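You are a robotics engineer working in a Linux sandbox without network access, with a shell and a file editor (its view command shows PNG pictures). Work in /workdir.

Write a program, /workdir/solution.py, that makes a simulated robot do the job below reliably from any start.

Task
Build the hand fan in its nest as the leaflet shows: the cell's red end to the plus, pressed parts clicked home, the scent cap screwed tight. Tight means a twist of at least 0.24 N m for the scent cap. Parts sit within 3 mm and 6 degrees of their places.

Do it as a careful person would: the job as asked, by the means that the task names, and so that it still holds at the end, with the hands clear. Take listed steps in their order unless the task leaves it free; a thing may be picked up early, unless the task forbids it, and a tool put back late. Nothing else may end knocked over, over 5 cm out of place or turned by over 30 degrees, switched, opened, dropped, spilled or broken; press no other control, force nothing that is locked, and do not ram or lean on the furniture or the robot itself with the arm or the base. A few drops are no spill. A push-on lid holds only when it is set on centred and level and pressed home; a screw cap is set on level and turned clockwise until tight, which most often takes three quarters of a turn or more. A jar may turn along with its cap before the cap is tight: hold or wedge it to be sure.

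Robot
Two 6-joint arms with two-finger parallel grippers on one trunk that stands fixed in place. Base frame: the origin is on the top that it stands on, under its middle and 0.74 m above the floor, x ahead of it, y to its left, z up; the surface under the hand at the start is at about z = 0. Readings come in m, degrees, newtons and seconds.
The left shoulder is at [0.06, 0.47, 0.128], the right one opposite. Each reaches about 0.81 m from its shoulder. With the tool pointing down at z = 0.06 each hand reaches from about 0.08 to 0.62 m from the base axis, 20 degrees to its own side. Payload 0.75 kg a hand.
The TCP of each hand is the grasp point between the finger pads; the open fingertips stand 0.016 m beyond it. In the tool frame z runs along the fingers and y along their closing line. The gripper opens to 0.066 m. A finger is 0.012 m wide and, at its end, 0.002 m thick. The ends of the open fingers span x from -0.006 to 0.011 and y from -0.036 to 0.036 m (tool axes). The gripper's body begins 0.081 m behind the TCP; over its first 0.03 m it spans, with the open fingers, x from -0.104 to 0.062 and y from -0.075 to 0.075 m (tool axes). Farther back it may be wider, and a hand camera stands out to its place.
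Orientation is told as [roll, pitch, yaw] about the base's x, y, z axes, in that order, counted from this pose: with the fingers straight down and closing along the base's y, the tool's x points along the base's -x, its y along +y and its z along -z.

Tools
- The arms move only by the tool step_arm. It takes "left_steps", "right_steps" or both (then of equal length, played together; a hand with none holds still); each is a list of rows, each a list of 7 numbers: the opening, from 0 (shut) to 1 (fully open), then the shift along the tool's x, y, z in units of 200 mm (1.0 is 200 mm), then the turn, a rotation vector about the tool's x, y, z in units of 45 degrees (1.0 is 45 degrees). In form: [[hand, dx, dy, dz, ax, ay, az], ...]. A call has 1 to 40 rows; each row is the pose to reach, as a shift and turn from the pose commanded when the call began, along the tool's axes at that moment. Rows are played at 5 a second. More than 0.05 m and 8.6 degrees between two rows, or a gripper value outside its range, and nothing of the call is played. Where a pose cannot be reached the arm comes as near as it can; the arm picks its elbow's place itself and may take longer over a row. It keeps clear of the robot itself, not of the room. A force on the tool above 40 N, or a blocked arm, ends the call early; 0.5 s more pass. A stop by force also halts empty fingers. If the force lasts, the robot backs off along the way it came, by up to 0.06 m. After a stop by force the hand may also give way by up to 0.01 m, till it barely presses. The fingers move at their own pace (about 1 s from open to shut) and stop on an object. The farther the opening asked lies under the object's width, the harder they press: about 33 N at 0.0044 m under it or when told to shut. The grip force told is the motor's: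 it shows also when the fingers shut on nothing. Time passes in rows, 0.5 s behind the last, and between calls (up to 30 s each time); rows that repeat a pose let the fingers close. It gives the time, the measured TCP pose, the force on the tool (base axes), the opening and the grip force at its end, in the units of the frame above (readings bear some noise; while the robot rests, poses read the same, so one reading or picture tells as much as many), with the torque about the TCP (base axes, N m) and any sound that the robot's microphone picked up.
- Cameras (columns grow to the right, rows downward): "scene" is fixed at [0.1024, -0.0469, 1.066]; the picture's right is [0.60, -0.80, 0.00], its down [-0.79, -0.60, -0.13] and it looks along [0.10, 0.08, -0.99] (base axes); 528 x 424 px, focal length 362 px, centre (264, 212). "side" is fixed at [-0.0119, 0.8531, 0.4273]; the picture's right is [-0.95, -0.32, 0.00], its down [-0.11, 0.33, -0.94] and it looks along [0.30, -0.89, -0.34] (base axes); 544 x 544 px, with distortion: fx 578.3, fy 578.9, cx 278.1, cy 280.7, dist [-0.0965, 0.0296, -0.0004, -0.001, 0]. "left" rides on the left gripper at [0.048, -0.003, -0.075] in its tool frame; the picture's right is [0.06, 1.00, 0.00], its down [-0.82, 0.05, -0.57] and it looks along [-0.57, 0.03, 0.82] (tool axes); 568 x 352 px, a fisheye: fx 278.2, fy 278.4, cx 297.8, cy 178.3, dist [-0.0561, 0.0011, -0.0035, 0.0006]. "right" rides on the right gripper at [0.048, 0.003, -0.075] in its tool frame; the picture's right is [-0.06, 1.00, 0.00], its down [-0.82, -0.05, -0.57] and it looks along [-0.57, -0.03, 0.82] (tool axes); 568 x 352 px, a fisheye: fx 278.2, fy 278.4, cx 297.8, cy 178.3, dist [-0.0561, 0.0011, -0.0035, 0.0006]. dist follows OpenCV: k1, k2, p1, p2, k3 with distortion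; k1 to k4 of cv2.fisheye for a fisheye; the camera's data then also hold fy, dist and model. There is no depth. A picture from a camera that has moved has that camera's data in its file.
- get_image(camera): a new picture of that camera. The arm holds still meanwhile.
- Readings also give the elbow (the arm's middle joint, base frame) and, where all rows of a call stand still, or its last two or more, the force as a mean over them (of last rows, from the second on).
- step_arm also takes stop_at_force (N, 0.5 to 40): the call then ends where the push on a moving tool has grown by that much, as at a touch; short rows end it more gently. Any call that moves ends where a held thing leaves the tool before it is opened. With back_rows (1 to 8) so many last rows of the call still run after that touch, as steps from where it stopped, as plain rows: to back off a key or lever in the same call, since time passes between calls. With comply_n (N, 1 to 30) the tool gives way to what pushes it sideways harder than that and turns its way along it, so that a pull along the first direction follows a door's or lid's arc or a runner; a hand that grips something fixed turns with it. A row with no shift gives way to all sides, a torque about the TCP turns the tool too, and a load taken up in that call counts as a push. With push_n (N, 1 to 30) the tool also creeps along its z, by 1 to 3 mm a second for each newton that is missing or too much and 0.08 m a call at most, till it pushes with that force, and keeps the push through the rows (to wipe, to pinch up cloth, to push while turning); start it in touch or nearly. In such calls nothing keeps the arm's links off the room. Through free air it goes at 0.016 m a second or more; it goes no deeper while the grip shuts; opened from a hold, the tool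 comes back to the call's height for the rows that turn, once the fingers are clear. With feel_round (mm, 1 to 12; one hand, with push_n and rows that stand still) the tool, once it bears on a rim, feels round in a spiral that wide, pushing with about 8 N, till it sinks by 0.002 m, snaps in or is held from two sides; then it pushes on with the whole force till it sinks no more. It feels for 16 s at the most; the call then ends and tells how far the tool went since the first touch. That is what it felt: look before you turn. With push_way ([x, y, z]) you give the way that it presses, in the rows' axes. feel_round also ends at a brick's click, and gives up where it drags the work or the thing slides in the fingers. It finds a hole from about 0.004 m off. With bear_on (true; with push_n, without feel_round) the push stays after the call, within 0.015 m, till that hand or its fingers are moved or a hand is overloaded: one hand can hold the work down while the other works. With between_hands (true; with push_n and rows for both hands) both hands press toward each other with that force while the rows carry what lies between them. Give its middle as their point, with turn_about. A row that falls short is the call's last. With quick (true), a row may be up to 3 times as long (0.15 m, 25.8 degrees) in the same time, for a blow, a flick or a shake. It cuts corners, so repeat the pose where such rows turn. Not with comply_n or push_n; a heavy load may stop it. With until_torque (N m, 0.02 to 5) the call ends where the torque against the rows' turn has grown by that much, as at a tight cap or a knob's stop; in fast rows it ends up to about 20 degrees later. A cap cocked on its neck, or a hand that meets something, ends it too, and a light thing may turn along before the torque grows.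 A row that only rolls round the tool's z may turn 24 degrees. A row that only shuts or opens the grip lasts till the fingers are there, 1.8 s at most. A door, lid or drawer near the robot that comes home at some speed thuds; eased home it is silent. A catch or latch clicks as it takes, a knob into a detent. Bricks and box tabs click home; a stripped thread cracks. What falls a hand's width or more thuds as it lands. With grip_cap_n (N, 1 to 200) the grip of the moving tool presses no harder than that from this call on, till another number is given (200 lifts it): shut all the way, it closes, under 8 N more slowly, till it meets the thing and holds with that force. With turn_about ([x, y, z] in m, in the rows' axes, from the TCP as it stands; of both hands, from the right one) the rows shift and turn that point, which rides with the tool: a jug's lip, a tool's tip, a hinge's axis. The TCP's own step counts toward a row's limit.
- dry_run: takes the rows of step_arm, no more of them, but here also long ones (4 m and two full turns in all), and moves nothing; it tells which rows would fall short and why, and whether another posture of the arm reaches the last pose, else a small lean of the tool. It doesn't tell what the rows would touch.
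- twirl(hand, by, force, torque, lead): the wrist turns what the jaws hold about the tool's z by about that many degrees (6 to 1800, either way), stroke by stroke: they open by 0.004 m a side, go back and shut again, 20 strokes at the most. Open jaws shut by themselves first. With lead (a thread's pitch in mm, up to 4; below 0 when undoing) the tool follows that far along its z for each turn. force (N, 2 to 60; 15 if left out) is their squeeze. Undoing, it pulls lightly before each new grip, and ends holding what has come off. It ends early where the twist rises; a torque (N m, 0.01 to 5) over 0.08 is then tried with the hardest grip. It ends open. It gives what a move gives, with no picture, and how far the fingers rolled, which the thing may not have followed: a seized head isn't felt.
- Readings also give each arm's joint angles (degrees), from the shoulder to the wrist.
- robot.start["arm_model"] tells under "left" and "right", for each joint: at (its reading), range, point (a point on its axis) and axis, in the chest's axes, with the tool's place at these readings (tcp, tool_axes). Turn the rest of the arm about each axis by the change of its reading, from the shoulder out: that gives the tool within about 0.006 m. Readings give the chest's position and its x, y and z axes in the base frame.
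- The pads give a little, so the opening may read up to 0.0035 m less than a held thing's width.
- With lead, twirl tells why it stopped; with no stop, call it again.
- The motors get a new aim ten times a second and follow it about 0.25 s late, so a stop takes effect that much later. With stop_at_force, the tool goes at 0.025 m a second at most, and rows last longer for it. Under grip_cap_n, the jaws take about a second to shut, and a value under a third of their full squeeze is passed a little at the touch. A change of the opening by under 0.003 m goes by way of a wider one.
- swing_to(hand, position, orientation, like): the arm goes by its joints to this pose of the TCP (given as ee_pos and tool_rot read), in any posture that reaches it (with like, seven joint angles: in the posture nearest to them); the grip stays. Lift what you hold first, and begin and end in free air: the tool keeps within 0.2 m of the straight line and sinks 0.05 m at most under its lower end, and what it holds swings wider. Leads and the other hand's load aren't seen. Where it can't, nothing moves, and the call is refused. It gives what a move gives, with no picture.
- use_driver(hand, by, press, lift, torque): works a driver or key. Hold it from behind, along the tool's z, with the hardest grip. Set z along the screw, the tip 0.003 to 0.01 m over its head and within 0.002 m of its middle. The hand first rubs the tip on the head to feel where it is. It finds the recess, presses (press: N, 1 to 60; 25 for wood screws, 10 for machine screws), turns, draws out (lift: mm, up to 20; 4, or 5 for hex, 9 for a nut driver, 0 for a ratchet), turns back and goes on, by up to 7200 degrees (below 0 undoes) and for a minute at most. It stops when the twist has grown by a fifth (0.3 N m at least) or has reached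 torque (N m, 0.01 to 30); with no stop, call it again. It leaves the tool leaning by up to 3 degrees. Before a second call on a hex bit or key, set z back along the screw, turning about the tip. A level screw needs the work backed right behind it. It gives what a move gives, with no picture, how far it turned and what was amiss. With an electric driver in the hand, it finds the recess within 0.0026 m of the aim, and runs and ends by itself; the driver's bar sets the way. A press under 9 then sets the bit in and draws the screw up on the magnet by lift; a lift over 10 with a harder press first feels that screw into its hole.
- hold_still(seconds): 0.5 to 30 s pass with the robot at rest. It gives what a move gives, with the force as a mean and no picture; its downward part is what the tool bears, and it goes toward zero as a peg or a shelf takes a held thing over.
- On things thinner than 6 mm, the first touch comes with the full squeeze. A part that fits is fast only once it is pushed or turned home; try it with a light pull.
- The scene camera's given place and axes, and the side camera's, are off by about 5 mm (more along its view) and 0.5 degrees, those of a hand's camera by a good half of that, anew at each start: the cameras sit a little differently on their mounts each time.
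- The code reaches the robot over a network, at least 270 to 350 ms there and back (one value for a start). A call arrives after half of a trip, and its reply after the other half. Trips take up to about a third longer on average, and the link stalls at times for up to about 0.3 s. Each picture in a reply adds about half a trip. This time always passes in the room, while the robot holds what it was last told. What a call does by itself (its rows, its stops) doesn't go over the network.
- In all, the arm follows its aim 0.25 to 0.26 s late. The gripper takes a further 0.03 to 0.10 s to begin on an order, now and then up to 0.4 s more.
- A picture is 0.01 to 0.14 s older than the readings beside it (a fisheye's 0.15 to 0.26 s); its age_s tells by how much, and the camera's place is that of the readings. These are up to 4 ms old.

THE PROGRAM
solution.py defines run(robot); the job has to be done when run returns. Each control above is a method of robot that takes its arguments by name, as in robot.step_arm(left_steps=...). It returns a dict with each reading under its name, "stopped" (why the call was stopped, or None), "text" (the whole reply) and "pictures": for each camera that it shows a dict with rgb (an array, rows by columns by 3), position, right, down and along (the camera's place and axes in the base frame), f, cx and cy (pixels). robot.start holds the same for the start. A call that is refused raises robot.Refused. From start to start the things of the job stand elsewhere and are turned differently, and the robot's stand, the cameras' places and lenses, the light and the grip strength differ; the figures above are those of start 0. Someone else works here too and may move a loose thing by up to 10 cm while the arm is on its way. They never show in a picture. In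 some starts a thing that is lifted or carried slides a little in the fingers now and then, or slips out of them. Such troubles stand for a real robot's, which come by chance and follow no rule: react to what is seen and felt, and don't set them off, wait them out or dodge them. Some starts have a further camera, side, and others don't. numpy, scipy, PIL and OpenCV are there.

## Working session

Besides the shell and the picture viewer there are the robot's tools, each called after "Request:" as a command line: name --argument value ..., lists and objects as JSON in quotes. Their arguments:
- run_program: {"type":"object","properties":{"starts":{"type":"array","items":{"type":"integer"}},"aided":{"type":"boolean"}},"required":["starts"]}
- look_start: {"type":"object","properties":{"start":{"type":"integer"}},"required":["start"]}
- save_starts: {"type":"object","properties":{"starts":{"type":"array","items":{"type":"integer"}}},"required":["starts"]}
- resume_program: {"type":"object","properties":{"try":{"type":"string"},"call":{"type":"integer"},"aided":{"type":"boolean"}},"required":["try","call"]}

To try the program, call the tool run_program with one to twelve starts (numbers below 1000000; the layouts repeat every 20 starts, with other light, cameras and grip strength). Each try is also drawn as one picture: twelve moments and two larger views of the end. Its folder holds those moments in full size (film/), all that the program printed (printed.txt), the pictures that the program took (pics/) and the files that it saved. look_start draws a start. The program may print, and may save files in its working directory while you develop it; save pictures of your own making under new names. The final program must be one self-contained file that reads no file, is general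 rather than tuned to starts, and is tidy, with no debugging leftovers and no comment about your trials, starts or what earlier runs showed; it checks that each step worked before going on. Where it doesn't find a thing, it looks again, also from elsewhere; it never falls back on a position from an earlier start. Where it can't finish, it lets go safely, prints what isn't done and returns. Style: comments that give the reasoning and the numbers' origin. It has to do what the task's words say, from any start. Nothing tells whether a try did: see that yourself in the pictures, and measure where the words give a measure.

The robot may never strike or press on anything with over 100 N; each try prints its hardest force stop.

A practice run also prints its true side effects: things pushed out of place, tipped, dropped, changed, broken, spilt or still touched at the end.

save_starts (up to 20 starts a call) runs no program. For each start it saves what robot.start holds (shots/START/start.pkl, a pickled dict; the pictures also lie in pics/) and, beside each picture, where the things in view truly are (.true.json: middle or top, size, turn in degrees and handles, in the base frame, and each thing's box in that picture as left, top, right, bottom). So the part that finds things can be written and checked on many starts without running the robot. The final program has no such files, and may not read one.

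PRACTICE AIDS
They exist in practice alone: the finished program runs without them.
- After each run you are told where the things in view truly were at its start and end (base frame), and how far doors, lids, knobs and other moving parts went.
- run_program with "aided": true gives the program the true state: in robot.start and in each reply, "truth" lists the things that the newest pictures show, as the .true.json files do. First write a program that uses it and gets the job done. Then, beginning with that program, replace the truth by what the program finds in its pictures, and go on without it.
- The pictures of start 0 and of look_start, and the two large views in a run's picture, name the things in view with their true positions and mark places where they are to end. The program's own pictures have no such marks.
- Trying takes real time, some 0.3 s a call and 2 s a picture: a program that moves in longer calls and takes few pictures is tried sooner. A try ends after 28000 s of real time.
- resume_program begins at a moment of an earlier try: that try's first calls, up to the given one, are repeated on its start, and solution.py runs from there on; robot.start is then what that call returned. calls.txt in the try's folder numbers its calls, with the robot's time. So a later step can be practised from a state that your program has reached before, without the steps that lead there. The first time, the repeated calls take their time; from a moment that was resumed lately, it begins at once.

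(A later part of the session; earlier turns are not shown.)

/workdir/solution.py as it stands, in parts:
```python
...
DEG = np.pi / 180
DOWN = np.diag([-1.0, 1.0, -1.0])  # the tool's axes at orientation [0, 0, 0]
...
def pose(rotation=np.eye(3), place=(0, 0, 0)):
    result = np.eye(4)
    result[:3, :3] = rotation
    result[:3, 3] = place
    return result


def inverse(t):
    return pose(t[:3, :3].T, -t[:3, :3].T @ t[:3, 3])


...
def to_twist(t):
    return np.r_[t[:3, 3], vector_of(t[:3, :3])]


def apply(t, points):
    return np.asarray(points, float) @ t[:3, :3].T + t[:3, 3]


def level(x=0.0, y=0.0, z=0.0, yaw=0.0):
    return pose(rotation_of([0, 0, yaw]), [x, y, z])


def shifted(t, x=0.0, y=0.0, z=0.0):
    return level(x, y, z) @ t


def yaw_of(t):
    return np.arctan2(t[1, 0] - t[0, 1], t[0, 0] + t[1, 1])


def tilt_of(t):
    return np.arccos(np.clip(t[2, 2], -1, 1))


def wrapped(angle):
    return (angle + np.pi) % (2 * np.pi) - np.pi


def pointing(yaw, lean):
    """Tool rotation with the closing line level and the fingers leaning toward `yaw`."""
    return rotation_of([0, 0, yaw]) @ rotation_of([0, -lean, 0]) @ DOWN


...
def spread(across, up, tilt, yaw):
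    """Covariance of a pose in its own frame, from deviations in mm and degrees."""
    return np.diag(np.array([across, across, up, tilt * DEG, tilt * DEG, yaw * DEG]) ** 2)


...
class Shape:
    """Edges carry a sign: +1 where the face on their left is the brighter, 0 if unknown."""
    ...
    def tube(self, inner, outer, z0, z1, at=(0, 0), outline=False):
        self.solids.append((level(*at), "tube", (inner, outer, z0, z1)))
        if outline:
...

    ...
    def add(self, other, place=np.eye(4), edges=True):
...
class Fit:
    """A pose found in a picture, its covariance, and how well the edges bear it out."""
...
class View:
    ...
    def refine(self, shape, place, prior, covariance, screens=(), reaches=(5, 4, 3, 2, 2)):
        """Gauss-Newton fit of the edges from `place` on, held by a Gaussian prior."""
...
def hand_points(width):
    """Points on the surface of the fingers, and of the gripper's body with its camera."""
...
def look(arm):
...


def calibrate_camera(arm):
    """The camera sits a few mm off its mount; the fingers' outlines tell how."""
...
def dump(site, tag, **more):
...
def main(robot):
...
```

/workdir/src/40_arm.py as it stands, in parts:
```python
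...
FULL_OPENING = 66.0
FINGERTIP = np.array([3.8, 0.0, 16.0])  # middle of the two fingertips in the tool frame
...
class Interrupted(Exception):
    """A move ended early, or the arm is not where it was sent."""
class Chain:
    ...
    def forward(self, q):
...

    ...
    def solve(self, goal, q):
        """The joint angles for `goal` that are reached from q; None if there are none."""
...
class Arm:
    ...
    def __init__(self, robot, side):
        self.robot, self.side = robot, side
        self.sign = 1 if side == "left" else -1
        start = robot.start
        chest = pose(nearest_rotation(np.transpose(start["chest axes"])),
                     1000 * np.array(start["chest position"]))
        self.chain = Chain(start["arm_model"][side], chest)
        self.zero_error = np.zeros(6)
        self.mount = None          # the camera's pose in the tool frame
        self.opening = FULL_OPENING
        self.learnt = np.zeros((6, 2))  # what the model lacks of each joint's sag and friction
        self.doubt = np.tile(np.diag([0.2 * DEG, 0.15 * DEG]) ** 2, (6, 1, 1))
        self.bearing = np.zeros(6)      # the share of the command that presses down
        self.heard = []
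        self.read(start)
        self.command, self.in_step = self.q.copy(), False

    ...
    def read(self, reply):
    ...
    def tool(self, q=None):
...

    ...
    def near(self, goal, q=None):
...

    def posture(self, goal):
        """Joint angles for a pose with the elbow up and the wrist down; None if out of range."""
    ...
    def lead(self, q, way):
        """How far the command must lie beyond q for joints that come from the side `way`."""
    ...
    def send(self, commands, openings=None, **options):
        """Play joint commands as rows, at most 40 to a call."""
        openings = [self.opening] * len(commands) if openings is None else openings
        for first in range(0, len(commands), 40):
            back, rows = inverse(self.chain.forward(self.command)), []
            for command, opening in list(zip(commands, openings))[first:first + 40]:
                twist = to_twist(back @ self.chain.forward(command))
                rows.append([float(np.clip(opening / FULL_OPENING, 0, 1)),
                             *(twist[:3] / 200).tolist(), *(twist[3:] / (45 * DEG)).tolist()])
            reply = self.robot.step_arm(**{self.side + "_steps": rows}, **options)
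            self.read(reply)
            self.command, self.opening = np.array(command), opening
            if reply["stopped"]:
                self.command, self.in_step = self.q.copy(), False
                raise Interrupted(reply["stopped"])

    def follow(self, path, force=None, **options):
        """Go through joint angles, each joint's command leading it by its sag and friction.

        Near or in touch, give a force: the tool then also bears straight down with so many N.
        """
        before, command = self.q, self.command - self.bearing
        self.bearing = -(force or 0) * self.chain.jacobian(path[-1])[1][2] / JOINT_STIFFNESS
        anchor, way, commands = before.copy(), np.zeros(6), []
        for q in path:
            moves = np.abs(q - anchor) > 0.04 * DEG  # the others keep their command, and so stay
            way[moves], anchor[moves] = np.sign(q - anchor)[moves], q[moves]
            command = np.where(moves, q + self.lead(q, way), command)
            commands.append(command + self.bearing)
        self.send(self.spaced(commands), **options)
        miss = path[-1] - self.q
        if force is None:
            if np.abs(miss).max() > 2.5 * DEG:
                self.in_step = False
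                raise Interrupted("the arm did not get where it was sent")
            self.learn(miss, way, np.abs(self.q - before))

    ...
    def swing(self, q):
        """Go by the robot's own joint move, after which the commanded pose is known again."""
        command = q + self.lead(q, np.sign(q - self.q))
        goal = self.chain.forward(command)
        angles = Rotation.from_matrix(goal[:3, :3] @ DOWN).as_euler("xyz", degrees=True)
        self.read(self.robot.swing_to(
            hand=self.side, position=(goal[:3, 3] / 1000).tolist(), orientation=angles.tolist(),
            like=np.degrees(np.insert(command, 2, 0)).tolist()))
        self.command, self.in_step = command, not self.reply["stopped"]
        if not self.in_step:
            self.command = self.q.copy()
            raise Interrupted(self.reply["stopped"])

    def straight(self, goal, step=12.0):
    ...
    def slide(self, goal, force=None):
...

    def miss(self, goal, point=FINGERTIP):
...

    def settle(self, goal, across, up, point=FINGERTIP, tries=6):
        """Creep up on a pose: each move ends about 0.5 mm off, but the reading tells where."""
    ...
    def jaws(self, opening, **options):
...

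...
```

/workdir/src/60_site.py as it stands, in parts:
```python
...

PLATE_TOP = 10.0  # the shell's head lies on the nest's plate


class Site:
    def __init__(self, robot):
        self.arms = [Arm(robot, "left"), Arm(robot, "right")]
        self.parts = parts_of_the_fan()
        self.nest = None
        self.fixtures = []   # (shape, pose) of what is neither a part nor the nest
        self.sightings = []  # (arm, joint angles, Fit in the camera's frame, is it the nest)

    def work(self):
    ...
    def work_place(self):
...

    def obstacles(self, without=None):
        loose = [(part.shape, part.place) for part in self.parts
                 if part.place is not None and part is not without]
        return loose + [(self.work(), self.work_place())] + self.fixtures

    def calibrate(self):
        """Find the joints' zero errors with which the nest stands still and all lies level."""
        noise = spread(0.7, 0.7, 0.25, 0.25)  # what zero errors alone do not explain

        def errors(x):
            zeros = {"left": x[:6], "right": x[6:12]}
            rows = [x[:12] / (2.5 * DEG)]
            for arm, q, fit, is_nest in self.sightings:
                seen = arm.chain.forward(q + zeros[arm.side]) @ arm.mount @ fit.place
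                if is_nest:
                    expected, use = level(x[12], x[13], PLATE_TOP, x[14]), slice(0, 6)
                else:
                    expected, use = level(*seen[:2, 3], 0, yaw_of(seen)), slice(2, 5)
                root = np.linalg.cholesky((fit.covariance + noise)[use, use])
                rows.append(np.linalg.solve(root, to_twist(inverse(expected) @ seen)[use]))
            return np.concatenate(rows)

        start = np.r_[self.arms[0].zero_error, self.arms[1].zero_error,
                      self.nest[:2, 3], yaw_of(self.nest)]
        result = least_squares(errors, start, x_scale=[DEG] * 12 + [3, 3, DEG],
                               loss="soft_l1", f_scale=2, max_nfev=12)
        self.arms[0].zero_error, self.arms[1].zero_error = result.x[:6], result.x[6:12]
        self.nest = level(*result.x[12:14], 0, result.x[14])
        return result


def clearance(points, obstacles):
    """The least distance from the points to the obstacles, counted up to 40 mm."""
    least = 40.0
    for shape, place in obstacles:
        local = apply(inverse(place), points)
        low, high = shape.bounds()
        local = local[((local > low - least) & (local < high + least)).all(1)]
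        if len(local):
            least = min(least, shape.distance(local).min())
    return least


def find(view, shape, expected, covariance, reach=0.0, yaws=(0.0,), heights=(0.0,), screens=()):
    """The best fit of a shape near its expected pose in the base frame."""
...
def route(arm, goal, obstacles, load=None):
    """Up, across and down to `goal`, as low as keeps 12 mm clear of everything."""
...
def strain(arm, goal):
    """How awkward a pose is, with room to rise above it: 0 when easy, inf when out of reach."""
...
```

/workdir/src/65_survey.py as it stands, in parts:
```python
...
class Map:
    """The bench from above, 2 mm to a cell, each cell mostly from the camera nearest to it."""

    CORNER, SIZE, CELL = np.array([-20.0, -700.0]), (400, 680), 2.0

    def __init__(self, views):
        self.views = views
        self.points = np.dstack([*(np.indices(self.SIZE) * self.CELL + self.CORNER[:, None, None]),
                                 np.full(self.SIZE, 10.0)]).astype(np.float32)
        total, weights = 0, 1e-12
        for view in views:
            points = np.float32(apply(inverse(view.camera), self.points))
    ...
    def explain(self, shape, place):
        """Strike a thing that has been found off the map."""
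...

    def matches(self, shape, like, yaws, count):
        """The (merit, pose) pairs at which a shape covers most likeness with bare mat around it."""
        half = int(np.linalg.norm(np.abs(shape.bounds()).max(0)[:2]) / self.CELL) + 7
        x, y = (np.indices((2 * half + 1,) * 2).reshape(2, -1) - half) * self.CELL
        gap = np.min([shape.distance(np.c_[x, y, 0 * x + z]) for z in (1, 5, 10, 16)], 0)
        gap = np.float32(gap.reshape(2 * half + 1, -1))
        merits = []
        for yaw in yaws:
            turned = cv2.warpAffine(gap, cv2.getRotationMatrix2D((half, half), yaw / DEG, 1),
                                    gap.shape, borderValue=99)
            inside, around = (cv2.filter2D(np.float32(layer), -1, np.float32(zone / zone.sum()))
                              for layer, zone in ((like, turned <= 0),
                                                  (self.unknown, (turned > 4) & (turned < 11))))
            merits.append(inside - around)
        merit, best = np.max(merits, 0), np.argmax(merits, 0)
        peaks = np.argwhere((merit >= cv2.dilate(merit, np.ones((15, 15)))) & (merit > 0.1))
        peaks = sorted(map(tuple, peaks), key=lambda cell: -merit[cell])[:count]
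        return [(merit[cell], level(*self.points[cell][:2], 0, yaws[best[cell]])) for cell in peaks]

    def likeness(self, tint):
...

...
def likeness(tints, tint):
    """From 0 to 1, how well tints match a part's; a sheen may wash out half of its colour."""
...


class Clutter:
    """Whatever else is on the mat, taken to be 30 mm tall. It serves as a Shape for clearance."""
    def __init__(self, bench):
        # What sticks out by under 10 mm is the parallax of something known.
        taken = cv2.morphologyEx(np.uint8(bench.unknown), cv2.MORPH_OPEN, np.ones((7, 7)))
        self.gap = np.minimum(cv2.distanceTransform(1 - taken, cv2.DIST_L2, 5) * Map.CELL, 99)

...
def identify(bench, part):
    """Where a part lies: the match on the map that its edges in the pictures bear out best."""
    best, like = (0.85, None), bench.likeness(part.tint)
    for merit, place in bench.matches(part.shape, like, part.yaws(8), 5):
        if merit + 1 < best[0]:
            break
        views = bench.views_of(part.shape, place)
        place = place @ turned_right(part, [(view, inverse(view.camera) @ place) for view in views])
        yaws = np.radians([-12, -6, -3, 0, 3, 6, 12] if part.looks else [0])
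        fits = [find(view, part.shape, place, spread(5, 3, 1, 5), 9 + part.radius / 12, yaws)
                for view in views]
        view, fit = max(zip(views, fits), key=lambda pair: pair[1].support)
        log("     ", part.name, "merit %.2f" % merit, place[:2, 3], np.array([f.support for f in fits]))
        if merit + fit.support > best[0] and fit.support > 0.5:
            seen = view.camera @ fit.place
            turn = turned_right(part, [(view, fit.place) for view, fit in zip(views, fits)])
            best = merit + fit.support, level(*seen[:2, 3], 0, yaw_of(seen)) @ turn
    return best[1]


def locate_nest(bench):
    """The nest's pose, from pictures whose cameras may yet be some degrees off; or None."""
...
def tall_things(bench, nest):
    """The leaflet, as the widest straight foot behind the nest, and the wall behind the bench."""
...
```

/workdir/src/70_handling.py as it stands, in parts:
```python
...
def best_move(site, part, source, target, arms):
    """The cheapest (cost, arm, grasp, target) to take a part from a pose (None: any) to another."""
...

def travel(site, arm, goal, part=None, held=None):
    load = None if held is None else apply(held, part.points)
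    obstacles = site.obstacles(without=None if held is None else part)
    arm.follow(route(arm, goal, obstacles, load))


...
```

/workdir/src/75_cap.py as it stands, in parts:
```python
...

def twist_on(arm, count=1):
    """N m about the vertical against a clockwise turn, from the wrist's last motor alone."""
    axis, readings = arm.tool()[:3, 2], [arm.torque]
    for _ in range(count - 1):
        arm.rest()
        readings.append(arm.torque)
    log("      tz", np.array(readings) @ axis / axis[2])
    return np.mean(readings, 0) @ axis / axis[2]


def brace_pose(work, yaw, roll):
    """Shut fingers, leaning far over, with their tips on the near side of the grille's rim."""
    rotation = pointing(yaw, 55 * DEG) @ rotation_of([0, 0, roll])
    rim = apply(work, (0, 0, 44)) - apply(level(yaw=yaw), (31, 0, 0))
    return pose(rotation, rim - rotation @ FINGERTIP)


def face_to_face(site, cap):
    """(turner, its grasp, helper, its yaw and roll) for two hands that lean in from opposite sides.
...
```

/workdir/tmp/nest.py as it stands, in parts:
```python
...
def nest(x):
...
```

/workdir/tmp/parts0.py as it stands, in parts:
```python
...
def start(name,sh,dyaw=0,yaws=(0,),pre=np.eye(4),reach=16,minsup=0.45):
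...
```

```bash
cd /workdir; python3 - <<'EOF'
s=open('src/65_survey.py').read()
s=s.replace("""    best, like = (0.85, None), bench.likeness(part.tint)
    for merit, place in bench.matches(part.shape, like, part.yaws(8), 5):""","""    # Much else on the bench is grey, so a grey part has to fit better than a coloured one.
    best = 0.75 + 0.5 * likeness(np.r_[GREY, part.tint[2]], part.tint), None
    for merit, place in bench.matches(part.shape, bench.likeness(part.tint), part.yaws(10), 5):""").replace("best[0] and fit.support > 0.5:","best[0] and fit.support > 0.4:")
s=s.replace("np.array([-20.0, -700.0]), (400, 680), 2.0","np.array([-20.0, -700.0]), (320, 540), 2.5").replace("2 mm to a cell","2.5 mm to a cell").replace("np.ones((7, 7)))\n        self.gap","np.ones((5, 5)))\n        self.gap").replace("np.ones((15, 15))","np.ones((11, 11))").replace("/ self.CELL) + 7","/ self.CELL) + 6")
s+='''

# The tool's x, y and lean for a hand's pictures: from 215 mm up they cover its half of the bench.
SURVEY = ((220, 330, -24), (180, 130, -15), (300, 110, -10), (350, 120, 8),
          (390, 380, 20), (370, 390, 2), (320, 370, -12))


def survey(site):
    """Pictures of the whole bench as (arm, joint angles, view), each time from other places."""
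    shift = ((0, 0, 0), (-30, 45, 0), (0, -35, -25))[site.surveys % 3]
    site.surveys += 1
    shots = []
    for arm in site.arms:
        park(site, arm)
    for arm in site.arms:
        arm.opening = FULL_OPENING
        for x, y, lean in SURVEY:
            place = np.add((x, y, 215), shift) * (1, arm.sign, 1)
            travel(site, arm, pose(pointing(0, lean * DEG), place))
            shots.append((arm, arm.q.copy(), look(arm)))
            note("survey", arm, shots[-1][2], None, None, None)
        park(site, arm)
    return shots


def take_stock(site, shots):
    """Note where the loose parts and everything else lie."""
    for arm, q, view in shots:
        view.camera = arm.tool(q) @ arm.mount  # with the joints' zero errors as now known
    bench = Map([view for _, _, view in shots])
    bench.explain(site.work(), site.work_place())
    tall = tall_things(bench, site.nest)
    for part in site.parts:
        if not part.fitted:
            part.place = identify(bench, part)
            log("   found", part.name, None if part.place is None else (part.place[:2, 3], round(yaw_of(part.place) / DEG)))
            if part.place is not None:
                bench.explain(part.shape, part.place)
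    site.fixtures = [(STAND, np.eye(4)), (Clutter(bench), np.eye(4))] + tall


def set_up(site):
    """Find the nest, calibrate both arms on it, and find the parts."""
    for arm in site.arms:
        arm.swing(arm.posture(parking_place(arm)))
        calibrate_camera(arm)
    while site.nest is None:
        if site.surveys == 3:
            raise Interrupted("the nest is not to be seen")
        shots = survey(site)
        bench = Map([view for _, _, view in shots])
        site.nest = locate_nest(bench)
    site.fixtures += tall_things(bench, site.nest)
    for arm in site.arms:
        sight_nest(site, arm)
        park(site, arm)
    take_stock(site, shots)
'''
open('src/65_survey.py','w').write(s)

s=open('src/60_site.py').read()
s=s.replace('''PLATE_TOP = 10.0  # the shell's head lies on the nest's plate
''','''PLATE_TOP = 10.0  # the shell's head lies on the nest's plate
STAND = Shape().tube(0, 52, 0, 40).tube(0, 25, 0, 900)  # the robot's own pole
''').replace('''        self.fixtures = []   # (shape, pose) of what is neither a part nor the nest
        self.sightings = []  # (arm, joint angles, Fit in the camera's frame, is it the nest)
''','''        self.fixtures = [(STAND, np.eye(4))]  # what is neither a part nor the nest
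        self.sightings = []  # of the nest: (arm, joint angles, Fit in the camera's frame)
        self.surveys = 0
''').replace('''        return loose + [(self.work(), self.work_place())] + self.fixtures
''','''        work = [] if self.nest is None else [(self.work(), self.work_place())]
        return loose + work + self.fixtures
''').replace('''            for arm, q, fit, is_nest in self.sightings:
                seen = arm.chain.forward(q + zeros[arm.side]) @ arm.mount @ fit.place
                if is_nest:
                    expected, use = level(x[12], x[13], PLATE_TOP, x[14]), slice(0, 6)
                else:
                    expected, use = level(*seen[:2, 3], 0, yaw_of(seen)), slice(2, 5)
                root = np.linalg.cholesky((fit.covariance + noise)[use, use])
                rows.append(np.linalg.solve(root, to_twist(inverse(expected) @ seen)[use]))
''','''            for arm, q, fit in self.sightings:
                seen = arm.chain.forward(q + zeros[arm.side]) @ arm.mount @ fit.place
                error = to_twist(inverse(level(x[12], x[13], PLATE_TOP, x[14])) @ seen)
                rows.append(np.linalg.solve(np.linalg.cholesky(fit.covariance + noise), error))
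''').replace("with which the nest stands still and all lies level","with which the nest stands still and lies level")
s+='''

def travel(site, arm, goal):
    load, part = None, None
    if arm.load is not None:
        part, held = arm.load
        load = apply(held, part.points)
    arm.follow(route(arm, goal, site.obstacles(without=part), load))


def parking_place(arm):
    return pose(pointing(0, 0), (250, 440 * arm.sign, 200))


def park(site, arm):
    if np.linalg.norm(arm.miss(parking_place(arm))) > 30:
        travel(site, arm, parking_place(arm))


def aimed(arm, target, yaw, lean, distance):
    """The tool pose from which the camera has `target` in the middle of its picture."""
    rotation = pointing(yaw, lean)
    return pose(rotation, target - rotation @ apply(arm.mount, (0, 0, distance)))


def sight_nest(site, arm):
    """Look at the nest from several sides; the differences show the joints' zero errors."""
    middle, count = apply(site.nest, (-50, 0, 10)), 0
    out = np.arctan2(*(middle - arm.chain.shoulder)[1::-1])
    hand = np.vstack(hand_points(arm.opening))
    for turn, distance in ((0, 230), (-55, 170), (55, 170), (0, 150), (-30, 200), (30, 200)):
        goals = [aimed(arm, middle, out + turn * DEG, lean * DEG, distance + back)
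                 for back in (0, 50, 100) for lean in (-15, 0, 15, 25)]
        goals = [goal for goal in goals if strain(arm, shifted(goal, z=-40)) < 2
                 and apply(goal, FINGERTIP)[2] > 60
                 and clearance(apply(goal, hand), site.obstacles()) > 25]
        if not goals or count == 4:
            continue
        travel(site, arm, goals[0])
        # Until the first sighting, the camera may be some centimetres from where it is read.
        search = (14,) if count else (40, np.radians([-5, 0, 5]), (-16, -8, 0, 8, 16))
        view = look(arm)
        fit = find(view, site.work(), site.work_place(), spread(10, 8, 3, 3), *search)
        note("nest", arm, view, site.work(), fit, site.work_place())
        if fit.support > 0.55:
            site.sightings.append((arm, arm.q.copy(), fit))
            site.calibrate()
            count += 1
    log("  zero", np.degrees(arm.zero_error), site.nest[:2, 3])
    if count < 2:
        raise Interrupted(f"the {arm.side} hand's camera does not make out the nest")
'''
s=s.replace("        return result\n\n\ndef clearance","\n\ndef clearance")
open('src/60_site.py','w').write(s)

s=open('src/40_arm.py').read()
s=s.replace("""        self.heard = []
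""","""        self.heard = []
        self.load = None                # (part, its pose in the tool frame)
""").replace("""            if reply["stopped"]:
                self.command, self.in_step = self.q.copy(), False
                raise Interrupted(reply["stopped"])
""","""            if reply["stopped"]:
                self.lose_step(reply["stopped"])

    def lose_step(self, why):
        \"\"\"After an early end, the commanded pose that rows count from is only roughly known.\"\"\"
        self.command, self.bearing, self.in_step = self.q + self.lead(self.q, 0), np.zeros(6), False
        raise Interrupted(why)
""").replace("""                self.in_step = False
                raise Interrupted("the arm did not get where it was sent")
""","""                self.in_step = False
                raise Interrupted("the arm did not get where it was sent")
""").replace("""        self.command, self.in_step = command, not self.reply["stopped"]
        if not self.in_step:
            self.command = self.q.copy()
            raise Interrupted(self.reply["stopped"])
""","""        self.command, self.bearing, self.in_step = command, np.zeros(6), True
        if self.reply["stopped"]:
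            self.lose_step(self.reply["stopped"])
""")
open('src/40_arm.py','w').write(s)

s=open('src/70_handling.py').read()
s=s[:s.index("def travel(")]+'''def free_spots(site, part, near):
    """Bare places for a part in the middle of the bench, the nearest to all of `near` first."""
    obstacles = site.obstacles(without=part)
    spots = [level(x, y) for x in range(140, 400, 30) for y in range(-300, 301, 30)]
    spots.sort(key=lambda spot: max(np.linalg.norm(spot[:2, 3] - point[:2]) for point in near))
    for spot, yaw in itertools.product(spots, [0] if part.round else np.radians([0, 90, 180, 270])):
        if clearance(apply(spot @ level(yaw=yaw), part.points), obstacles) > 25:
            yield spot @ level(yaw=yaw)


def plan(site, part):
    """The arm, grasp and target of the next move, and whether that move seats the part."""
    seat = site.work_place() @ shifted(part.seat, z=part.entry / 2)
    direct = best_move(site, part, part.place, seat, site.arms)
    ideal = best_move(site, part, None, seat, site.arms)
    log("  plan", direct[0], ideal[0])
    if ideal[1] is None:
        raise Interrupted("neither hand can reach its seat")
    if direct[0] < ideal[0] + 1.5:
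        return (*direct[1:], True)
    # A part that is awkward to reach is first laid down where the better hand can take it.
    best = direct[0] - 1, *direct[1:], True
    shoulders = [arm.chain.shoulder for arm in (ideal[1], site.arms[int(part.place[1, 3] < 0)])]
    for spot in itertools.islice(free_spots(site, part, shoulders), 16):
        first = best_move(site, part, part.place, spot, site.arms)
        cost = first[0] / 4 + best_move(site, part, spot, seat, [ideal[1]])[0]
        if cost < best[0]:
            best = cost, *first[1:], False
        if best[0] < ideal[0] + 0.7:
            break
    if best[0] == np.inf:
        raise Interrupted("neither hand can reach it")
    return best[1:]


# --------------------------------------------------------------------------------------
# Taking up and laying down.
# --------------------------------------------------------------------------------------

GRIP = 25  # N; firm enough to push a part home with, and gentle on the plastic


def measure(arm, part, reach):
    """Where a part lies, seen from where the hand is now; None if it is not about its place."""
    view = look(arm)
    yaws = part.yaws(8) if reach > 20 else (0.0,)
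    fit = find(view, part.shape, part.place, spread(6, 1.5, 0.7, 6), reach, yaws)
    note(part.name, arm, view, part.shape, fit, part.place)
    if fit.support < 0.55:
        return None
    place = view.camera @ fit.place
    if part.mark is not None:  # the outline alone may have it the wrong way round
        place = place @ level(yaw=min(part.grip_yaws, key=lambda yaw: abs(
            wrapped(yaw_of(place) + yaw - yaw_of(part.place)))))
        place = view.camera @ view.refine(part.shape, *[inverse(view.camera) @ place] * 2,
                                          spread(2, 1, 0.5, 2)).place
    return place


def pick(site, arm, part, grasp):
    """Close in on a part, looking twice on the way, and take it up."""
    arm.opening = min(part.width + 16, FULL_OPENING)
    travel(site, arm, shifted(part.place @ grasp, z=max(part.top - part.grip[2] + 18, 38)))
    for reach, height in ((24, part.top - part.grip[2] + 5), (5, 0)):
        before, part.place = part.place, measure(arm, part, reach)
        if part.place is None:
            raise Interrupted("it is no longer where it was")
        if part.round:  # keep the hand's turn, whichever way the part's own x axis points now
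            grasp = level(yaw=yaw_of(before) - yaw_of(part.place)) @ grasp
        arm.slide(shifted(part.place @ grasp, z=height))
        arm.settle(shifted(part.place @ grasp, z=height), 1.0, 0.7)
    held = inverse(arm.tool()) @ part.place
    arm.jaws(0.0, grip_cap_n=GRIP)
    log("  miss", arm.miss(part.place @ grasp), "width", arm.width, arm.squeeze)
    if not -4 < arm.width - part.width < 2:
        raise Interrupted("the fingers did not close on it")
    part.place, arm.load = None, (part, shifted(held, y=-apply(held, part.grip)[1]))
    arm.slide(shifted(arm.tool(), z=15))
    check_load(arm, look(arm), spread(0.6, 0.4, 1, 2))


def check_load(arm, view, covariance):
    """Measure the held part in the tool frame. A slide in the fingers shows along the columns."""
    part, held = arm.load
    prior = inverse(arm.mount) @ held
    fit = max((view.refine(part.shape, shifted(prior, y=y), prior, covariance, reaches=(3, 3, 2, 2))
               for y in (0, -1.5, 1.5, -3, 3)), key=lambda f: f.support)
    note(part.name + " held", arm, view, part.shape, fit, arm.tool() @ held)
    arm.load = part, arm.mount @ fit.place


def let_go(arm):
    """Take the pressure off, open just enough, and rise clear of the part."""
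    part, _ = arm.load
    arm.slide(shifted(arm.tool(), z=-0.2), 0)
    arm.jaws(part.width + 7)
    arm.load = None
    arm.slide(shifted(arm.tool(), z=part.top - part.grip[2] + 10), 0)


def put_down(site, arm, spot):
    part, held = arm.load
    goal = spot @ inverse(held)
    travel(site, arm, shifted(goal, z=8))
    for height in (2, -2):
        arm.slide(shifted(goal, z=height), 0)
    let_go(arm)
    part.place = spot


# --------------------------------------------------------------------------------------
# Seating a part.
# --------------------------------------------------------------------------------------

# Where to try a part, in mm from the measured seat; the tightest fit takes about 0.8 mm of error.
PECKS = ((0, 0), (0, 0), (1, 0), (-1, 0), (0, 1), (0, -1))


def lifted_clear(site, arm, goal):
    """The pose, raised until the hand and its load are 8 mm clear of everything."""
    part, held = arm.load
    points = np.vstack(hand_points(arm.width) + (apply(held, part.points),))
    obstacles = site.obstacles(without=part)
    for _ in range(10):
        if clearance(apply(goal, points), obstacles) < 8:
            goal = shifted(goal, z=5)
    return goal


def see_work(site, arm, view, screens=()):
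    """The work's pose as this arm has it in its present posture."""
    fit = find(view, site.work(), site.work_place(), spread(2, 1.5, 0.5, 0.5), 5, screens=screens)
    note("work", arm, view, site.work(), fit, site.work_place())
    if fit.support < 0.35:
        raise Interrupted("the work is not as it should be")
    return view.camera @ fit.place


def aim(site, arm, target):
    """Measure the held part over the bare mat, then its seat; returns the tool's goal."""
    part, held = arm.load
    hover = shifted(target @ inverse(held), z=part.entry / 2 + 10)
    obstacles, out = site.obstacles(without=part), 65 + min(part.radius, 35)

    def bother(shift):
        under = apply(shifted(target, *shift), part.points) * (1, 1, 0)
        return (strain(arm, shifted(hover, *shift)) + np.linalg.norm(shift) / 60
                - min(clearance(under, obstacles), 25) / 12)
    shifts = [(-back, side * (out + more)) for back in (0, 40, 80) for more in (0, 30)
              for side in (1, -1)]
    travel(site, arm, lifted_clear(site, arm, shifted(hover, *min(shifts, key=bother))))
    check_load(arm, look(arm), spread(0.7, 1.5, 1, 1))
    _, held = arm.load
    hover = shifted(target @ inverse(held), z=part.entry / 2 + 10)
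    if part.radius > 30:  # it would hide its own seat
        aside = 60 * hover[:3, 1] * np.sign(hover[:3, 1] @ (arm.chain.shoulder - hover[:3, 3]))
        hover = lifted_clear(site, arm, shifted(hover, *aside))
    travel(site, arm, hover)
    target = see_work(site, arm, look(arm), [(part.shape, arm.tool() @ held)]) @ part.seat
    if part.round:
        target = target @ level(yaw=yaw_of(inverse(target) @ arm.tool() @ held))
    goal = target @ inverse(held)
    if part.radius > 30:
        travel(site, arm, shifted(goal, z=part.entry + 6))
    return goal


def height_over(arm, goal):
    return -arm.miss(goal, arm.load[1][:3, 3])[2]


def engage(arm, goal):
    """Lower the part onto its seat again and again, a little off each time, till it sinks in."""
    part, held = arm.load
    for offset in PECKS:
        aimed_at = shifted(goal, *offset)
        arm.slide(shifted(aimed_at, z=part.entry + 2.5), 0)
        arm.settle(shifted(aimed_at, z=part.entry + 2.5), 0.45, 0.8, held[:3, 3], tries=8)
        log("  peck", offset, -arm.miss(goal, held[:3, 3]))
        force, height = 0, height_over(arm, goal)
        while force <= 6:
            arm.slide(shifted(aimed_at, z=height - 2), force)
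            before, height = height, height_over(arm, goal)
            log("    F", force, -arm.miss(goal, held[:3, 3]), arm.force, arm.heard)
            if height < part.entry - 2.5:
                return True
            force += 2 * (before - height < 0.6)
    arm.slide(shifted(goal, z=part.entry + 10), 0)
    return False


def press(arm, goal, most):
    """Push on, harder whenever the part stops sinking, until it clicks or `most` N are reached."""
    force, height = 2, height_over(arm, goal)
    while force <= most and height > -4:
        clicked = "snap" in arm.heard
        arm.slide(shifted(arm.tool(), z=-1.2), force)
        before, height = height, height_over(arm, goal)
        log("    press", force, -arm.miss(goal, arm.load[1][:3, 3]), arm.force, arm.heard)
        if clicked and before - height < 0.6:
            break
        force += 2 * (before - height < 0.6)


def inspect(site, arm, part, expected):
    """The part's pose and its offset from its seat, from a look at the work."""
    view = look(arm)
    work = see_work(site, arm, view, [(part.shape, expected)])
    seat = work @ part.seat
    fit = find(view, part.shape, seat, spread(1, 3, 2, 2), 3, part.yaws(8) if part.round else (0,),
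               (-3, 0, 3, 6), [(site.work(), work)])
    note("seated", arm, view, part.shape, fit, seat)


def seat_part(site, arm, target):
    part, _ = arm.load
    arm.heard.clear()
    for _ in range(3):
        goal = aim(site, arm, target)
        if engage(arm, goal):
            break
    else:
        raise Interrupted("it does not go into its seat")
    press(arm, goal, 16 if part.clicks else 4)
    expected = goal @ arm.load[1]
    if part is site.parts[-1]:
        run_down(site, arm, goal)
    let_go(arm)
    arm.slide(shifted(goal, z=30))
    inspect(site, arm, part, expected)
    part.fitted = True
'''
open('src/70_handling.py','w').write(s)

s=open('src/75_cap.py').read()
s=s.replace('''    log("      tz", np.array(readings) @ axis / axis[2])
''','')
s=s.replace('''def brace_pose(''','''def regrip(arm, cap, at, start, end):
    """Open, go back round the cap and grip it again; returns the wrist's own friction."""
    arm.jaws(cap.width + 11)
    path = [arm.q]
    for angle in np.linspace(start, end + 5, int(abs(end - start) / 7) + 2):
        path.append(arm.near(at(angle), path[-1]))
    arm.follow(path[1:], 0)
    arm.slide(at(end))
    friction = twist_on(arm, 3)
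    arm.settle(at(end), 0.8, 0.8)
    arm.jaws(0.0, grip_cap_n=CAP_GRIP)
    if not -4 < arm.width - cap.width < 2:
        raise Interrupted("the fingers did not close on the cap")
    return friction


def run_down(site, arm, goal):
    """Turn the cap that has been set on, stroke by stroke, until it begins to bind."""
    cap, held = arm.load
    body, obstacles = hand_points(arm.width)[1], site.obstacles()

    def at(angle):
        return shifted(goal @ held, z=1.5) @ level(yaw=angle * DEG) @ inverse(held)

    def is_free(angle):
        return strain(arm, at(angle)) < 6 and clearance(apply(at(angle), body), obstacles) > 15
    low, high = (15 * way * len(list(itertools.takewhile(is_free, way * np.arange(15, 61, 15))))
                 for way in (-1, 1))
    angle, friction, binding = 0, np.inf, 0
    for turned in range(0, 1440, 15):  # the thread is about two turns long
        if angle <= low:
            angle, friction = high, regrip(arm, cap, at, angle, high)
        angle -= 15
        arm.slide(at(angle), 1.5)
        binding = binding + 1 if twist_on(arm) - friction > 0.17 else 0
        log("    turn", turned, angle, "%.2f %.2f" % (twist_on(arm), friction), -arm.miss(at(angle)), arm.width)
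        if binding == 2:
            return
    raise Interrupted("the cap does not take its thread")


def brace_pose(''',1)
s=s.replace('''def twist_on(''','''CAP_GRIP = 31  # N; the fingers then slip at about 0.5 N m, which spares the thread


def twist_on(''',1)
s+='''

def tighten(site):
    """The grille turns in the shell at about the twist asked for, so the other hand holds it."""
    cap = site.parts[-1]
    turner, grasp, helper, yaw, roll = face_to_face(site, cap)
    log("## tighten", turner.side, np.degrees([yaw, roll]))
    park(site, helper)
    turner.opening, helper.opening = cap.width + 11, 0.0
    travel(site, turner, shifted(site.work_place() @ cap.seat @ grasp, z=22))
    place = see_work(site, turner, look(turner)) @ cap.seat

    def at(angle):
        return place @ level(yaw=angle * DEG) @ grasp
    turner.slide(at(0))
    away = brace_pose(site.work_place(), yaw, roll) @ level(z=-60)
    travel(site, helper, shifted(away, z=10))
    brace = brace_pose(see_work(site, helper, look(helper)), yaw, roll)
    helper.slide(shifted(brace, z=6))
    helper.settle(shifted(brace, z=6), 1, 1)
    force = 0
    while force <= 8 and helper.miss(brace)[2] < 6:
        before = helper.miss(brace)[2]
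        helper.slide(shifted(helper.tool(), z=-1.5), force)
        force += 2 * (helper.miss(brace)[2] - before < 0.6)
    log("  helper", -helper.miss(brace), helper.force)
    angle, twists = 0, []
    for stroke in range(5):
        friction, twists = regrip(turner, cap, at, angle, 20), []
        for angle in range(15, -21, -5):
            turner.slide(at(angle), 1)
            twists.append(twist_on(turner) - friction)
        log("  stroke", np.array(twists), -turner.miss(at(angle)), turner.heard, truth(turner))
        if stroke and np.mean(twists[-4:]) > 0.33:  # 0.24 N m and the readings' scatter
            break
    turner.slide(at(angle + 2), 0)
    turner.jaws(cap.width + 11)
    helper.slide(shifted(brace, z=10), 0)
    helper.slide(shifted(away, z=10))
    park(site, helper)
    turner.slide(shifted(turner.tool(), z=25), 0)
    log("  end", truth(turner))
    park(site, turner)
'''
open('src/75_cap.py','w').write(s)
EOF
cat > src/80_job.py <<'EOF'


# --------------------------------------------------------------------------------------
# The job.
# --------------------------------------------------------------------------------------

def recover(site):
    """After a mishap: both hands empty, in free air, and in step with the robot again."""
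    for arm in site.arms:
        if arm.load is not None and not -4 < arm.width - arm.load[0].width < 2:
            arm.load = None
        if arm.load is None and arm.opening == 0:
            arm.jaws(arm.width + 7)
        if apply(arm.tool(), FINGERTIP)[2] < 90:
            arm.slide(shifted(arm.tool(), z=30), 0)
        if not arm.in_step:
            arm.swing(arm.near(shifted(arm.tool(), z=10)))
        if arm.load is not None:
            part, held = arm.load
            for spot in free_spots(site, part, [arm.chain.shoulder, arm.tool()[:3, 3]]):
                spot = spot @ level(yaw=yaw_of(arm.tool() @ held) * part.round)
                if strain(arm, spot @ inverse(held)) < 3:
                    put_down(site, arm, spot)
                    break


def fit_part(site, part):
    for _ in range(8):
        try:
            if part.place is None:
                take_stock(site, survey(site))
                continue
            arm, grasp, target, final = plan(site, part)
            log("##", part.name, arm.side, final, "lean", round(tilt_of(grasp @ pose(DOWN)) / DEG), target[:3, 3])
            park(site, site.arms[arm is site.arms[0]])
            pick(site, arm, part, grasp)
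            if not final:
                put_down(site, arm, target)
                continue
            seat_part(site, arm, target)
            checkpoint(site, part)
            return
        except Interrupted as why:
            print(f"{part.name}: {why}")
            log("!!", part.name, why, truth(site.arms[0]), truth(site.arms[1]))
            recover(site)
    raise Interrupted(f"the {part.name} could not be fitted")


def run(robot):
    site = Site(robot)
    set_up(site)
    for part in site.parts:
        fit_part(site, part)
    tighten(site)
EOF
cat > dev/h.py <<'EOF'


import pickle, os, time, traceback
VIEWS = []; TRUTH = {}; SITE = []
LOG = open('notes.txt', 'w', buffering=1)
def log(*a): print(*a, file=LOG)
class Counting:
    def __init__(s, robot, n=0):
        s._r, s.n, s.start, s.Refused, s.last = robot, n, robot.start, robot.Refused, []
    def __getattr__(s, k):
        f = getattr(s._r, k)
        def g(**kw):
            s.n += 1
            r = f(**kw)
            if k == 'get_image' and 'truth' in r:
                s.last = r['truth']['things'] if isinstance(r['truth'], dict) else r['truth']
                for t in s.last: TRUTH[t["name"]] = t
            extra = [l for l in r.get("text", "").splitlines() if ": " in l and l.split(":")[0].replace("left_","").replace("right_","") not in KNOWN]
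            if (extra or r.get("stopped")) and k != "get_image": log("   [%d]" % s.n, k, r.get("stopped"), extra)
            return r
        return g
KNOWN = {"left joints allow a turn about the tool's z of","right joints allow a turn about the tool's z of","time","ee_pos","tool_rot","force","torque","width","grasp_force","joint angles","elbow","chest position","chest axes","mean force"}
def brief(t): return "%s %s y%d t%d" % (t["name"][-6:], np.round(np.array(t["centre"]) * 1000).astype(int), t["yaw"], t["tilt"])
def truth(arm):
    if not TRUTH: return ""
    arm.robot.get_image(camera=arm.side)
    todo = [p.name for p in SITE[0].parts if not p.fitted][:1] or ["scent cap", "back grille"]
    return [brief(t) for t in arm.robot.last if t["name"] in todo]
def note(name, arm, view, shape, fit, expected):
    VIEWS.append(dict(name=name, side=arm.side, rgb=view.rgb, lens=view.lens.__dict__, usable=np.packbits(view.usable), camera=view.camera, place=fit and fit.place, q=arm.q.copy(), mount=arm.mount, width=arm.width, expected=expected, call=arm.robot.n, truth=arm.robot.last, tool=arm.tool(), load=arm.load and (arm.load[0].name, arm.load[1]), fitted=[p.fitted for p in SITE[0].parts]))
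    if fit is None: return
    d = to_twist(inverse(expected) @ view.camera @ fit.place) * [1,1,1,57.3,57.3,57.3]
    todo = [p.name for p in SITE[0].parts if not p.fitted][:1]
    log("  v%d %s %s sup %.2f n %d" % (len(VIEWS)-1, arm.side[0], name, fit.support, fit.count), d, *[brief(t) for t in arm.robot.last if t["name"] in todo and name not in ("nest", "work")])
def checkpoint(site, part, **more):
    tag = part if isinstance(part, str) else "done%d" % site.parts.index(part)
    st = dict(arms=[{k: v for k, v in a.__dict__.items() if k not in ("robot", "reply", "chain", "load")} for a in site.arms], loads=[a.load and (site.parts.index(a.load[0]), a.load[1]) for a in site.arms],
              parts=[(p.place, p.fitted, p.seat) for p in site.parts], nest=site.nest, start={k: v for k, v in site.arms[0].robot.start.items() if k != "pictures"},
              fixtures=[(type(s).__name__, s.__dict__, p) for s, p in site.fixtures], n=site.arms[0].robot.n, more=more, surveys=site.surveys,
              sightings=[(a.side, q, f.__dict__) for a, q, f in site.sightings])
    pickle.dump(st, open("state_%s.pkl" % tag, "wb")); log("== checkpoint", tag, "call", st["n"])
def load(robot, path):
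    st = pickle.load(open(path, "rb")); r = Counting(robot, st["n"]); r.start = st["start"]
    site = Site(r)
    for a, d, l in zip(site.arms, st["arms"], st["loads"]): a.__dict__.update(d); a.load = l and (site.parts[l[0]], l[1])
    for p, (place, fitted, seat) in zip(site.parts, st["parts"]): p.place, p.fitted = place, fitted
    site.nest, site.surveys, site.fixtures = st["nest"], st["surveys"], []
    for kind, d, p in st["fixtures"]:
        s = object.__new__(globals()[kind]); s.__dict__.update(d); site.fixtures.append((s, p))
    site.sightings = [(site.arms[side == "right"], q, Fit(**f)) for side, q, f in st["sightings"]]
    return site, st["more"]
_init = Site.__init__
def _site_init(self, robot): _init(self, robot); SITE[:] = [self]
Site.__init__ = _site_init
job = run
def run(robot):
    np.set_printoptions(suppress=True, linewidth=190, precision=2, legacy="1.25"); t0 = time.process_time()
    try: main(robot)
    except Exception: log(traceback.format_exc()); print("CRASH", traceback.format_exc()[-300:])
    finally: pickle.dump(VIEWS, open("views.pkl", "wb")); log("cpu", time.process_time() - t0)
EOF
cat > dev/mk.py <<'EOF'
import sys,glob
s=''.join(open(f).read() for f in sorted(glob.glob('/workdir/src/[1-8]*.py')))
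s+=open('/workdir/dev/h.py').read()
s+=open(sys.argv[1]).read() if sys.argv[1:] else 'def main(robot): job(Counting(robot))\n'
open('/workdir/solution.py','w').write(s);compile(s,'s','exec')
EOF
python3 dev/mk.py; df -h /workdir | tail -1
```

```text
/dev/vda        252G  2.5G   79G   4% /
```

Request:
run_program --starts '[40,41,48,49]' --aided true

```text
start 40: the program ran to its end; ended at 1014 s after 727 calls; force stops 0; side effects: none; picture: runs/026_start40/film.png
truly, at the start (base frame, m): front shell middle [0.235, 0.301, 0.017], turned -147.0 degrees; power key middle [0.28, -0.139, 0.006], turned 158.0 degrees; speed board middle [0.262, 0.021, 0.014], turned 163.0 degrees; scent pad middle [0.358, -0.074, 0.005], turned -142.0 degrees; motor middle [0.423, 0.172, 0.014], turned -49.0 degrees; five-blade impeller middle [0.372, 0.265, 0.008], turned 64.0 degrees; short cell middle [0.322, 0.146, 0.009], turned -118.0 degrees; handle cover middle [0.468, -0.125, 0.01], turned -81.0 degrees; speed wheel middle [0.232, -0.316, 0.006], turned -128.0 degrees; back grille middle [0.473, -0.227, 0.015], turned -76.0 degrees; scent cap middle [0.316, -0.191, 0.007], turned 106.0 degrees; short cell rest middle [0.37, -0.125, 0.004], turned 0.0 degrees; hand fan leaflet middle [0.639, -0.01, 0.133], turned -90.0 degrees; three-blade propeller middle [0.434, -0.419, 0.01], turned -70.0 degrees; speed knob middle [0.33, -0.45, 0.007], turned -90.0 degrees; battery lid middle [0.325, -0.535, 0.009], turned -88.0 degrees
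truly, at the end (base frame, m): front shell middle [0.398, -0.01, 0.027], turned -91.0 degrees; power key middle [0.394, -0.01, 0.028], turned 101.0 degrees; speed board middle [0.394, -0.01, 0.049], turned -90.0 degrees; scent pad middle [0.45, -0.011, 0.068], turned 151.0 degrees; motor middle [0.45, -0.011, 0.03], turned -70.0 degrees; five-blade impeller middle [0.45, -0.011, 0.042], turned 29.0 degrees; short cell middle [0.344, -0.01, 0.037], turned -91.0 degrees; handle cover middle [0.361, -0.01, 0.045], turned -90.0 degrees; speed wheel middle [0.394, -0.01, 0.061], turned -28.0 degrees; back grille middle [0.45, -0.011, 0.053], turned -25.0 degrees; scent cap middle [0.45, -0.011, 0.07], turned 89.0 degrees; short cell rest middle [0.37, -0.125, 0.004], turned 0.0 degrees; hand fan leaflet middle [0.639, -0.01, 0.133], turned -90.0 degrees; three-blade propeller middle [0.434, -0.419, 0.01], turned -70.0 degrees
CRASH rner, grasp, helper, yaw, roll = face_to_face(site, cap)
                                       ~~~~~~~~~~~~^^^^^^^^^^^
  File "solution.py", line 1694, in face_to_face
    raise Interrupted("the two hands cannot both get at the cap")
<run_path>.Interrupted: the two hands cannot both get at the cap

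start 41: the program ran to its end; ended at 441 s after 278 calls; force stops 0; side effects: none; picture: runs/026_start41/film.png
truly, at the start (base frame, m): front shell middle [0.172, 0.059, 0.017], turned 35.0 degrees; power key middle [0.331, 0.295, 0.006], turned 113.0 degrees; speed board middle [0.556, 0.313, 0.014], turned 162.0 degrees; scent pad middle [0.387, -0.026, 0.005], turned 76.0 degrees; motor middle [0.177, 0.337, 0.014], turned -144.0 degrees; five-blade impeller middle [0.361, 0.217, 0.008], turned -165.0 degrees; short cell middle [0.38, 0.146, 0.009], turned 80.0 degrees; handle cover middle [0.399, -0.168, 0.01], turned 155.0 degrees; speed wheel middle [0.286, -0.292, 0.006], turned 178.0 degrees; back grille middle [0.511, -0.237, 0.015], turned 172.0 degrees; scent cap middle [0.231, -0.169, 0.007], turned 1.0 degrees; short cell rest middle [0.32, -0.075, 0.004], turned 0.0 degrees; hand fan leaflet middle [0.56, 0.047, 0.133], turned -92.0 degrees; three-blade propeller middle [0.384, -0.369, 0.01], turned -70.0 degrees; speed knob middle [0.28, -0.4, 0.007], turned -90.0 degrees
truly, at the end (base frame, m): front shell middle [0.348, 0.041, 0.027], turned -90.0 degrees; power key middle [0.344, 0.04, 0.028], turned 133.0 degrees; speed board middle [0.556, 0.313, 0.014], turned 162.0 degrees; scent pad middle [0.387, -0.026, 0.005], turned 76.0 degrees; motor middle [0.4, 0.041, 0.03], turned -83.0 degrees; five-blade impeller middle [0.4, 0.041, 0.042], turned -165.0 degrees; short cell middle [0.38, 0.146, 0.009], turned 80.0 degrees; handle cover middle [0.399, -0.168, 0.01], turned 155.0 degrees; speed wheel middle [0.286, -0.292, 0.006], turned 178.0 degrees; back grille middle [0.511, -0.237, 0.015], turned 172.0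 degrees; scent cap middle [0.231, -0.169, 0.007], turned 1.0 degrees; short cell rest middle [0.32, -0.075, 0.004], turned 0.0 degrees; battery lid middle [0.275, -0.485, 0.009], turned -88.0 degrees; speed knob middle [0.28, -0.4, 0.007], turned -90.0 degrees; hand fan leaflet middle [0.56, 0.047, 0.133], turned -92.0 degrees; long cell middle [0.255, -0.595, 0.013], turned -90.0 degrees
speed board: neither hand can reach it
speed board: neither hand can reach it
speed board: neither hand can reach it
speed board: neither hand can reach it
speed board: neither hand can reach it
speed board: neither hand can reach it
speed board: neither hand can reach it
speed board: neither hand can reach it
CRASH 
                     ~~~^^^^^^^^^^^^^^^^^
  File "solution.py", line 1792, in run
    fit_part(site, part)
    ~~~~~~~~^^^^^^^^^^^^
  File "solution.py", line 1785, in fit_part
    raise Interrupted(f"the {part.name} could not be fitted")
<run_path>.Interrupted: the speed board could not be fitted

start 48: the program ran to its end; ended at 1404 s after 945 calls; force stops 0; side effects: none; picture: runs/026_start48/film.png
truly, at the start (base frame, m): front shell middle [0.229, 0.051, 0.017], turned -66.0 degrees; power key middle [0.314, 0.157, 0.006], turned 55.0 degrees; speed board middle [0.38, 0.188, 0.014], turned -86.0 degrees; scent pad middle [0.249, -0.238, 0.005], turned -33.0 degrees; motor middle [0.354, 0.087, 0.014], turned -84.0 degrees; five-blade impeller middle [0.229, 0.184, 0.008], turned 97.0 degrees; short cell middle [0.422, 0.04, 0.009], turned -137.0 degrees; handle cover middle [0.275, -0.331, 0.01], turned 49.0 degrees; speed wheel middle [0.229, -0.155, 0.006], turned -53.0 degrees; back grille middle [0.518, -0.376, 0.015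], turned 120.0 degrees; scent cap middle [0.154, -0.105, 0.007], turned -164.0 degrees; short cell rest middle [0.32, -0.175, 0.004], turned 0.0 degrees; hand fan leaflet middle [0.589, -0.06, 0.133], turned -90.0 degrees; three-blade propeller middle [0.384, -0.469, 0.01], turned -70.0 degrees; speed knob middle [0.28, -0.5, 0.007], turned -90.0 degrees
truly, at the end (base frame, m): front shell middle [0.347, -0.06, 0.027], turned -90.0 degrees; speed board middle [0.343, -0.06, 0.049], turned -90.0 degrees; scent pad middle [0.399, -0.06, 0.068], turned -138.0 degrees; motor middle [0.399, -0.06, 0.03], turned 176.0 degrees; five-blade impeller middle [0.399, -0.06, 0.042], turned -29.0 degrees; short cell middle [0.293, -0.06, 0.037], turned -90.0 degrees; handle cover middle [0.31, -0.057, 0.047], turned -91.0 degrees; speed wheel middle [0.343, -0.06, 0.063], turned -52.0 degrees; back grille middle [0.399, -0.06, 0.053], turned 12.0 degrees; scent cap middle [0.399, -0.06, 0.07], turned 73.0 degrees; speed knob middle [0.28, -0.5, 0.007], turned -90.0 degrees; three-blade propeller middle [0.384, -0.469, 0.01], turned -70.0 degrees; battery lid middle [0.275, -0.585, 0.009], turned -88.0 degrees; long cell middle [0.255, -0.695, 0.013], turned -90.0 degrees; long cell middle [0.295, -0.695, 0.013], turned -90.0 degrees; back guard middle [0.415, -0.645, 0.022], turned -90.0 degrees
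front shell: it is no longer where it was

start 49: the program ran to its end; ended at 1378 s after 926 calls; force stops 0; side effects: none; picture: runs/026_start49/film.png
truly, at the start (base frame, m): front shell middle [0.146, 0.288, 0.017], turned -159.0 degrees; power key middle [0.172, 0.159, 0.006], turned 163.0 degrees; speed board middle [0.425, 0.206, 0.014], turned 32.0 degrees; scent pad middle [0.129, -0.226, 0.005], turned 64.0 degrees; motor middle [0.331, 0.216, 0.014], turned -30.0 degrees; five-blade impeller middle [0.189, 0.045, 0.008], turned -148.0 degrees; short cell middle [0.24, -0.128, 0.009], turned 74.0 degrees; handle cover middle [0.33, -0.175, 0.01], turned -93.0 degrees; speed wheel middle [0.132, -0.057, 0.006], turned 111.0 degrees; back grille middle [0.312, -0.291, 0.015], turned 87.0 degrees; scent cap middle [0.169, -0.358, 0.007], turned -110.0 degrees; hand fan leaflet middle [0.489, -0.06, 0.133], turned -90.0 degrees; short cell rest middle [0.22, -0.175, 0.004], turned 0.0 degrees; three-blade propeller middle [0.284, -0.469, 0.01], turned -70.0 degrees
truly, at the end (base frame, m): front shell middle [0.247, -0.06, 0.027], turned -90.0 degrees; power key middle [0.243, -0.06, 0.028], turned 56.0 degrees; speed board middle [0.243, -0.06, 0.049], turned -89.0 degrees; motor middle [0.299, -0.06, 0.03], turned -49.0 degrees; five-blade impeller middle [0.3, -0.06, 0.042], turned 122.0 degrees; short cell middle [0.193, -0.06, 0.037], turned -90.0 degrees; handle cover middle [0.21, -0.06, 0.045], turned -90.0 degrees; speed wheel middle [0.243, -0.06, 0.061], turned 173.0 degrees; back grille middle [0.299, -0.06, 0.053], turned 59.0 degrees; scent cap middle [0.299, -0.06, 0.07], turned -151.0 degrees; three-blade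 propeller middle [0.284, -0.469, 0.01], turned -70.0 degrees; speed knob middle [0.18, -0.5, 0.007], turned -90.0 degrees; battery lid middle [0.175, -0.585, 0.009], turned -88.0 degrees; back guard middle [0.315, -0.645, 0.022], turned -90.0 degrees; long cell middle [0.195, -0.695, 0.013], turned -90.0 degrees; short cell rest middle [0.22, -0.175, 0.004], turned 0.0 degrees
power key: it is no longer where it was
speed board: the fingers did not close on it
speed board: the fingers did not close on it
speed board: the fingers did not close on it
```

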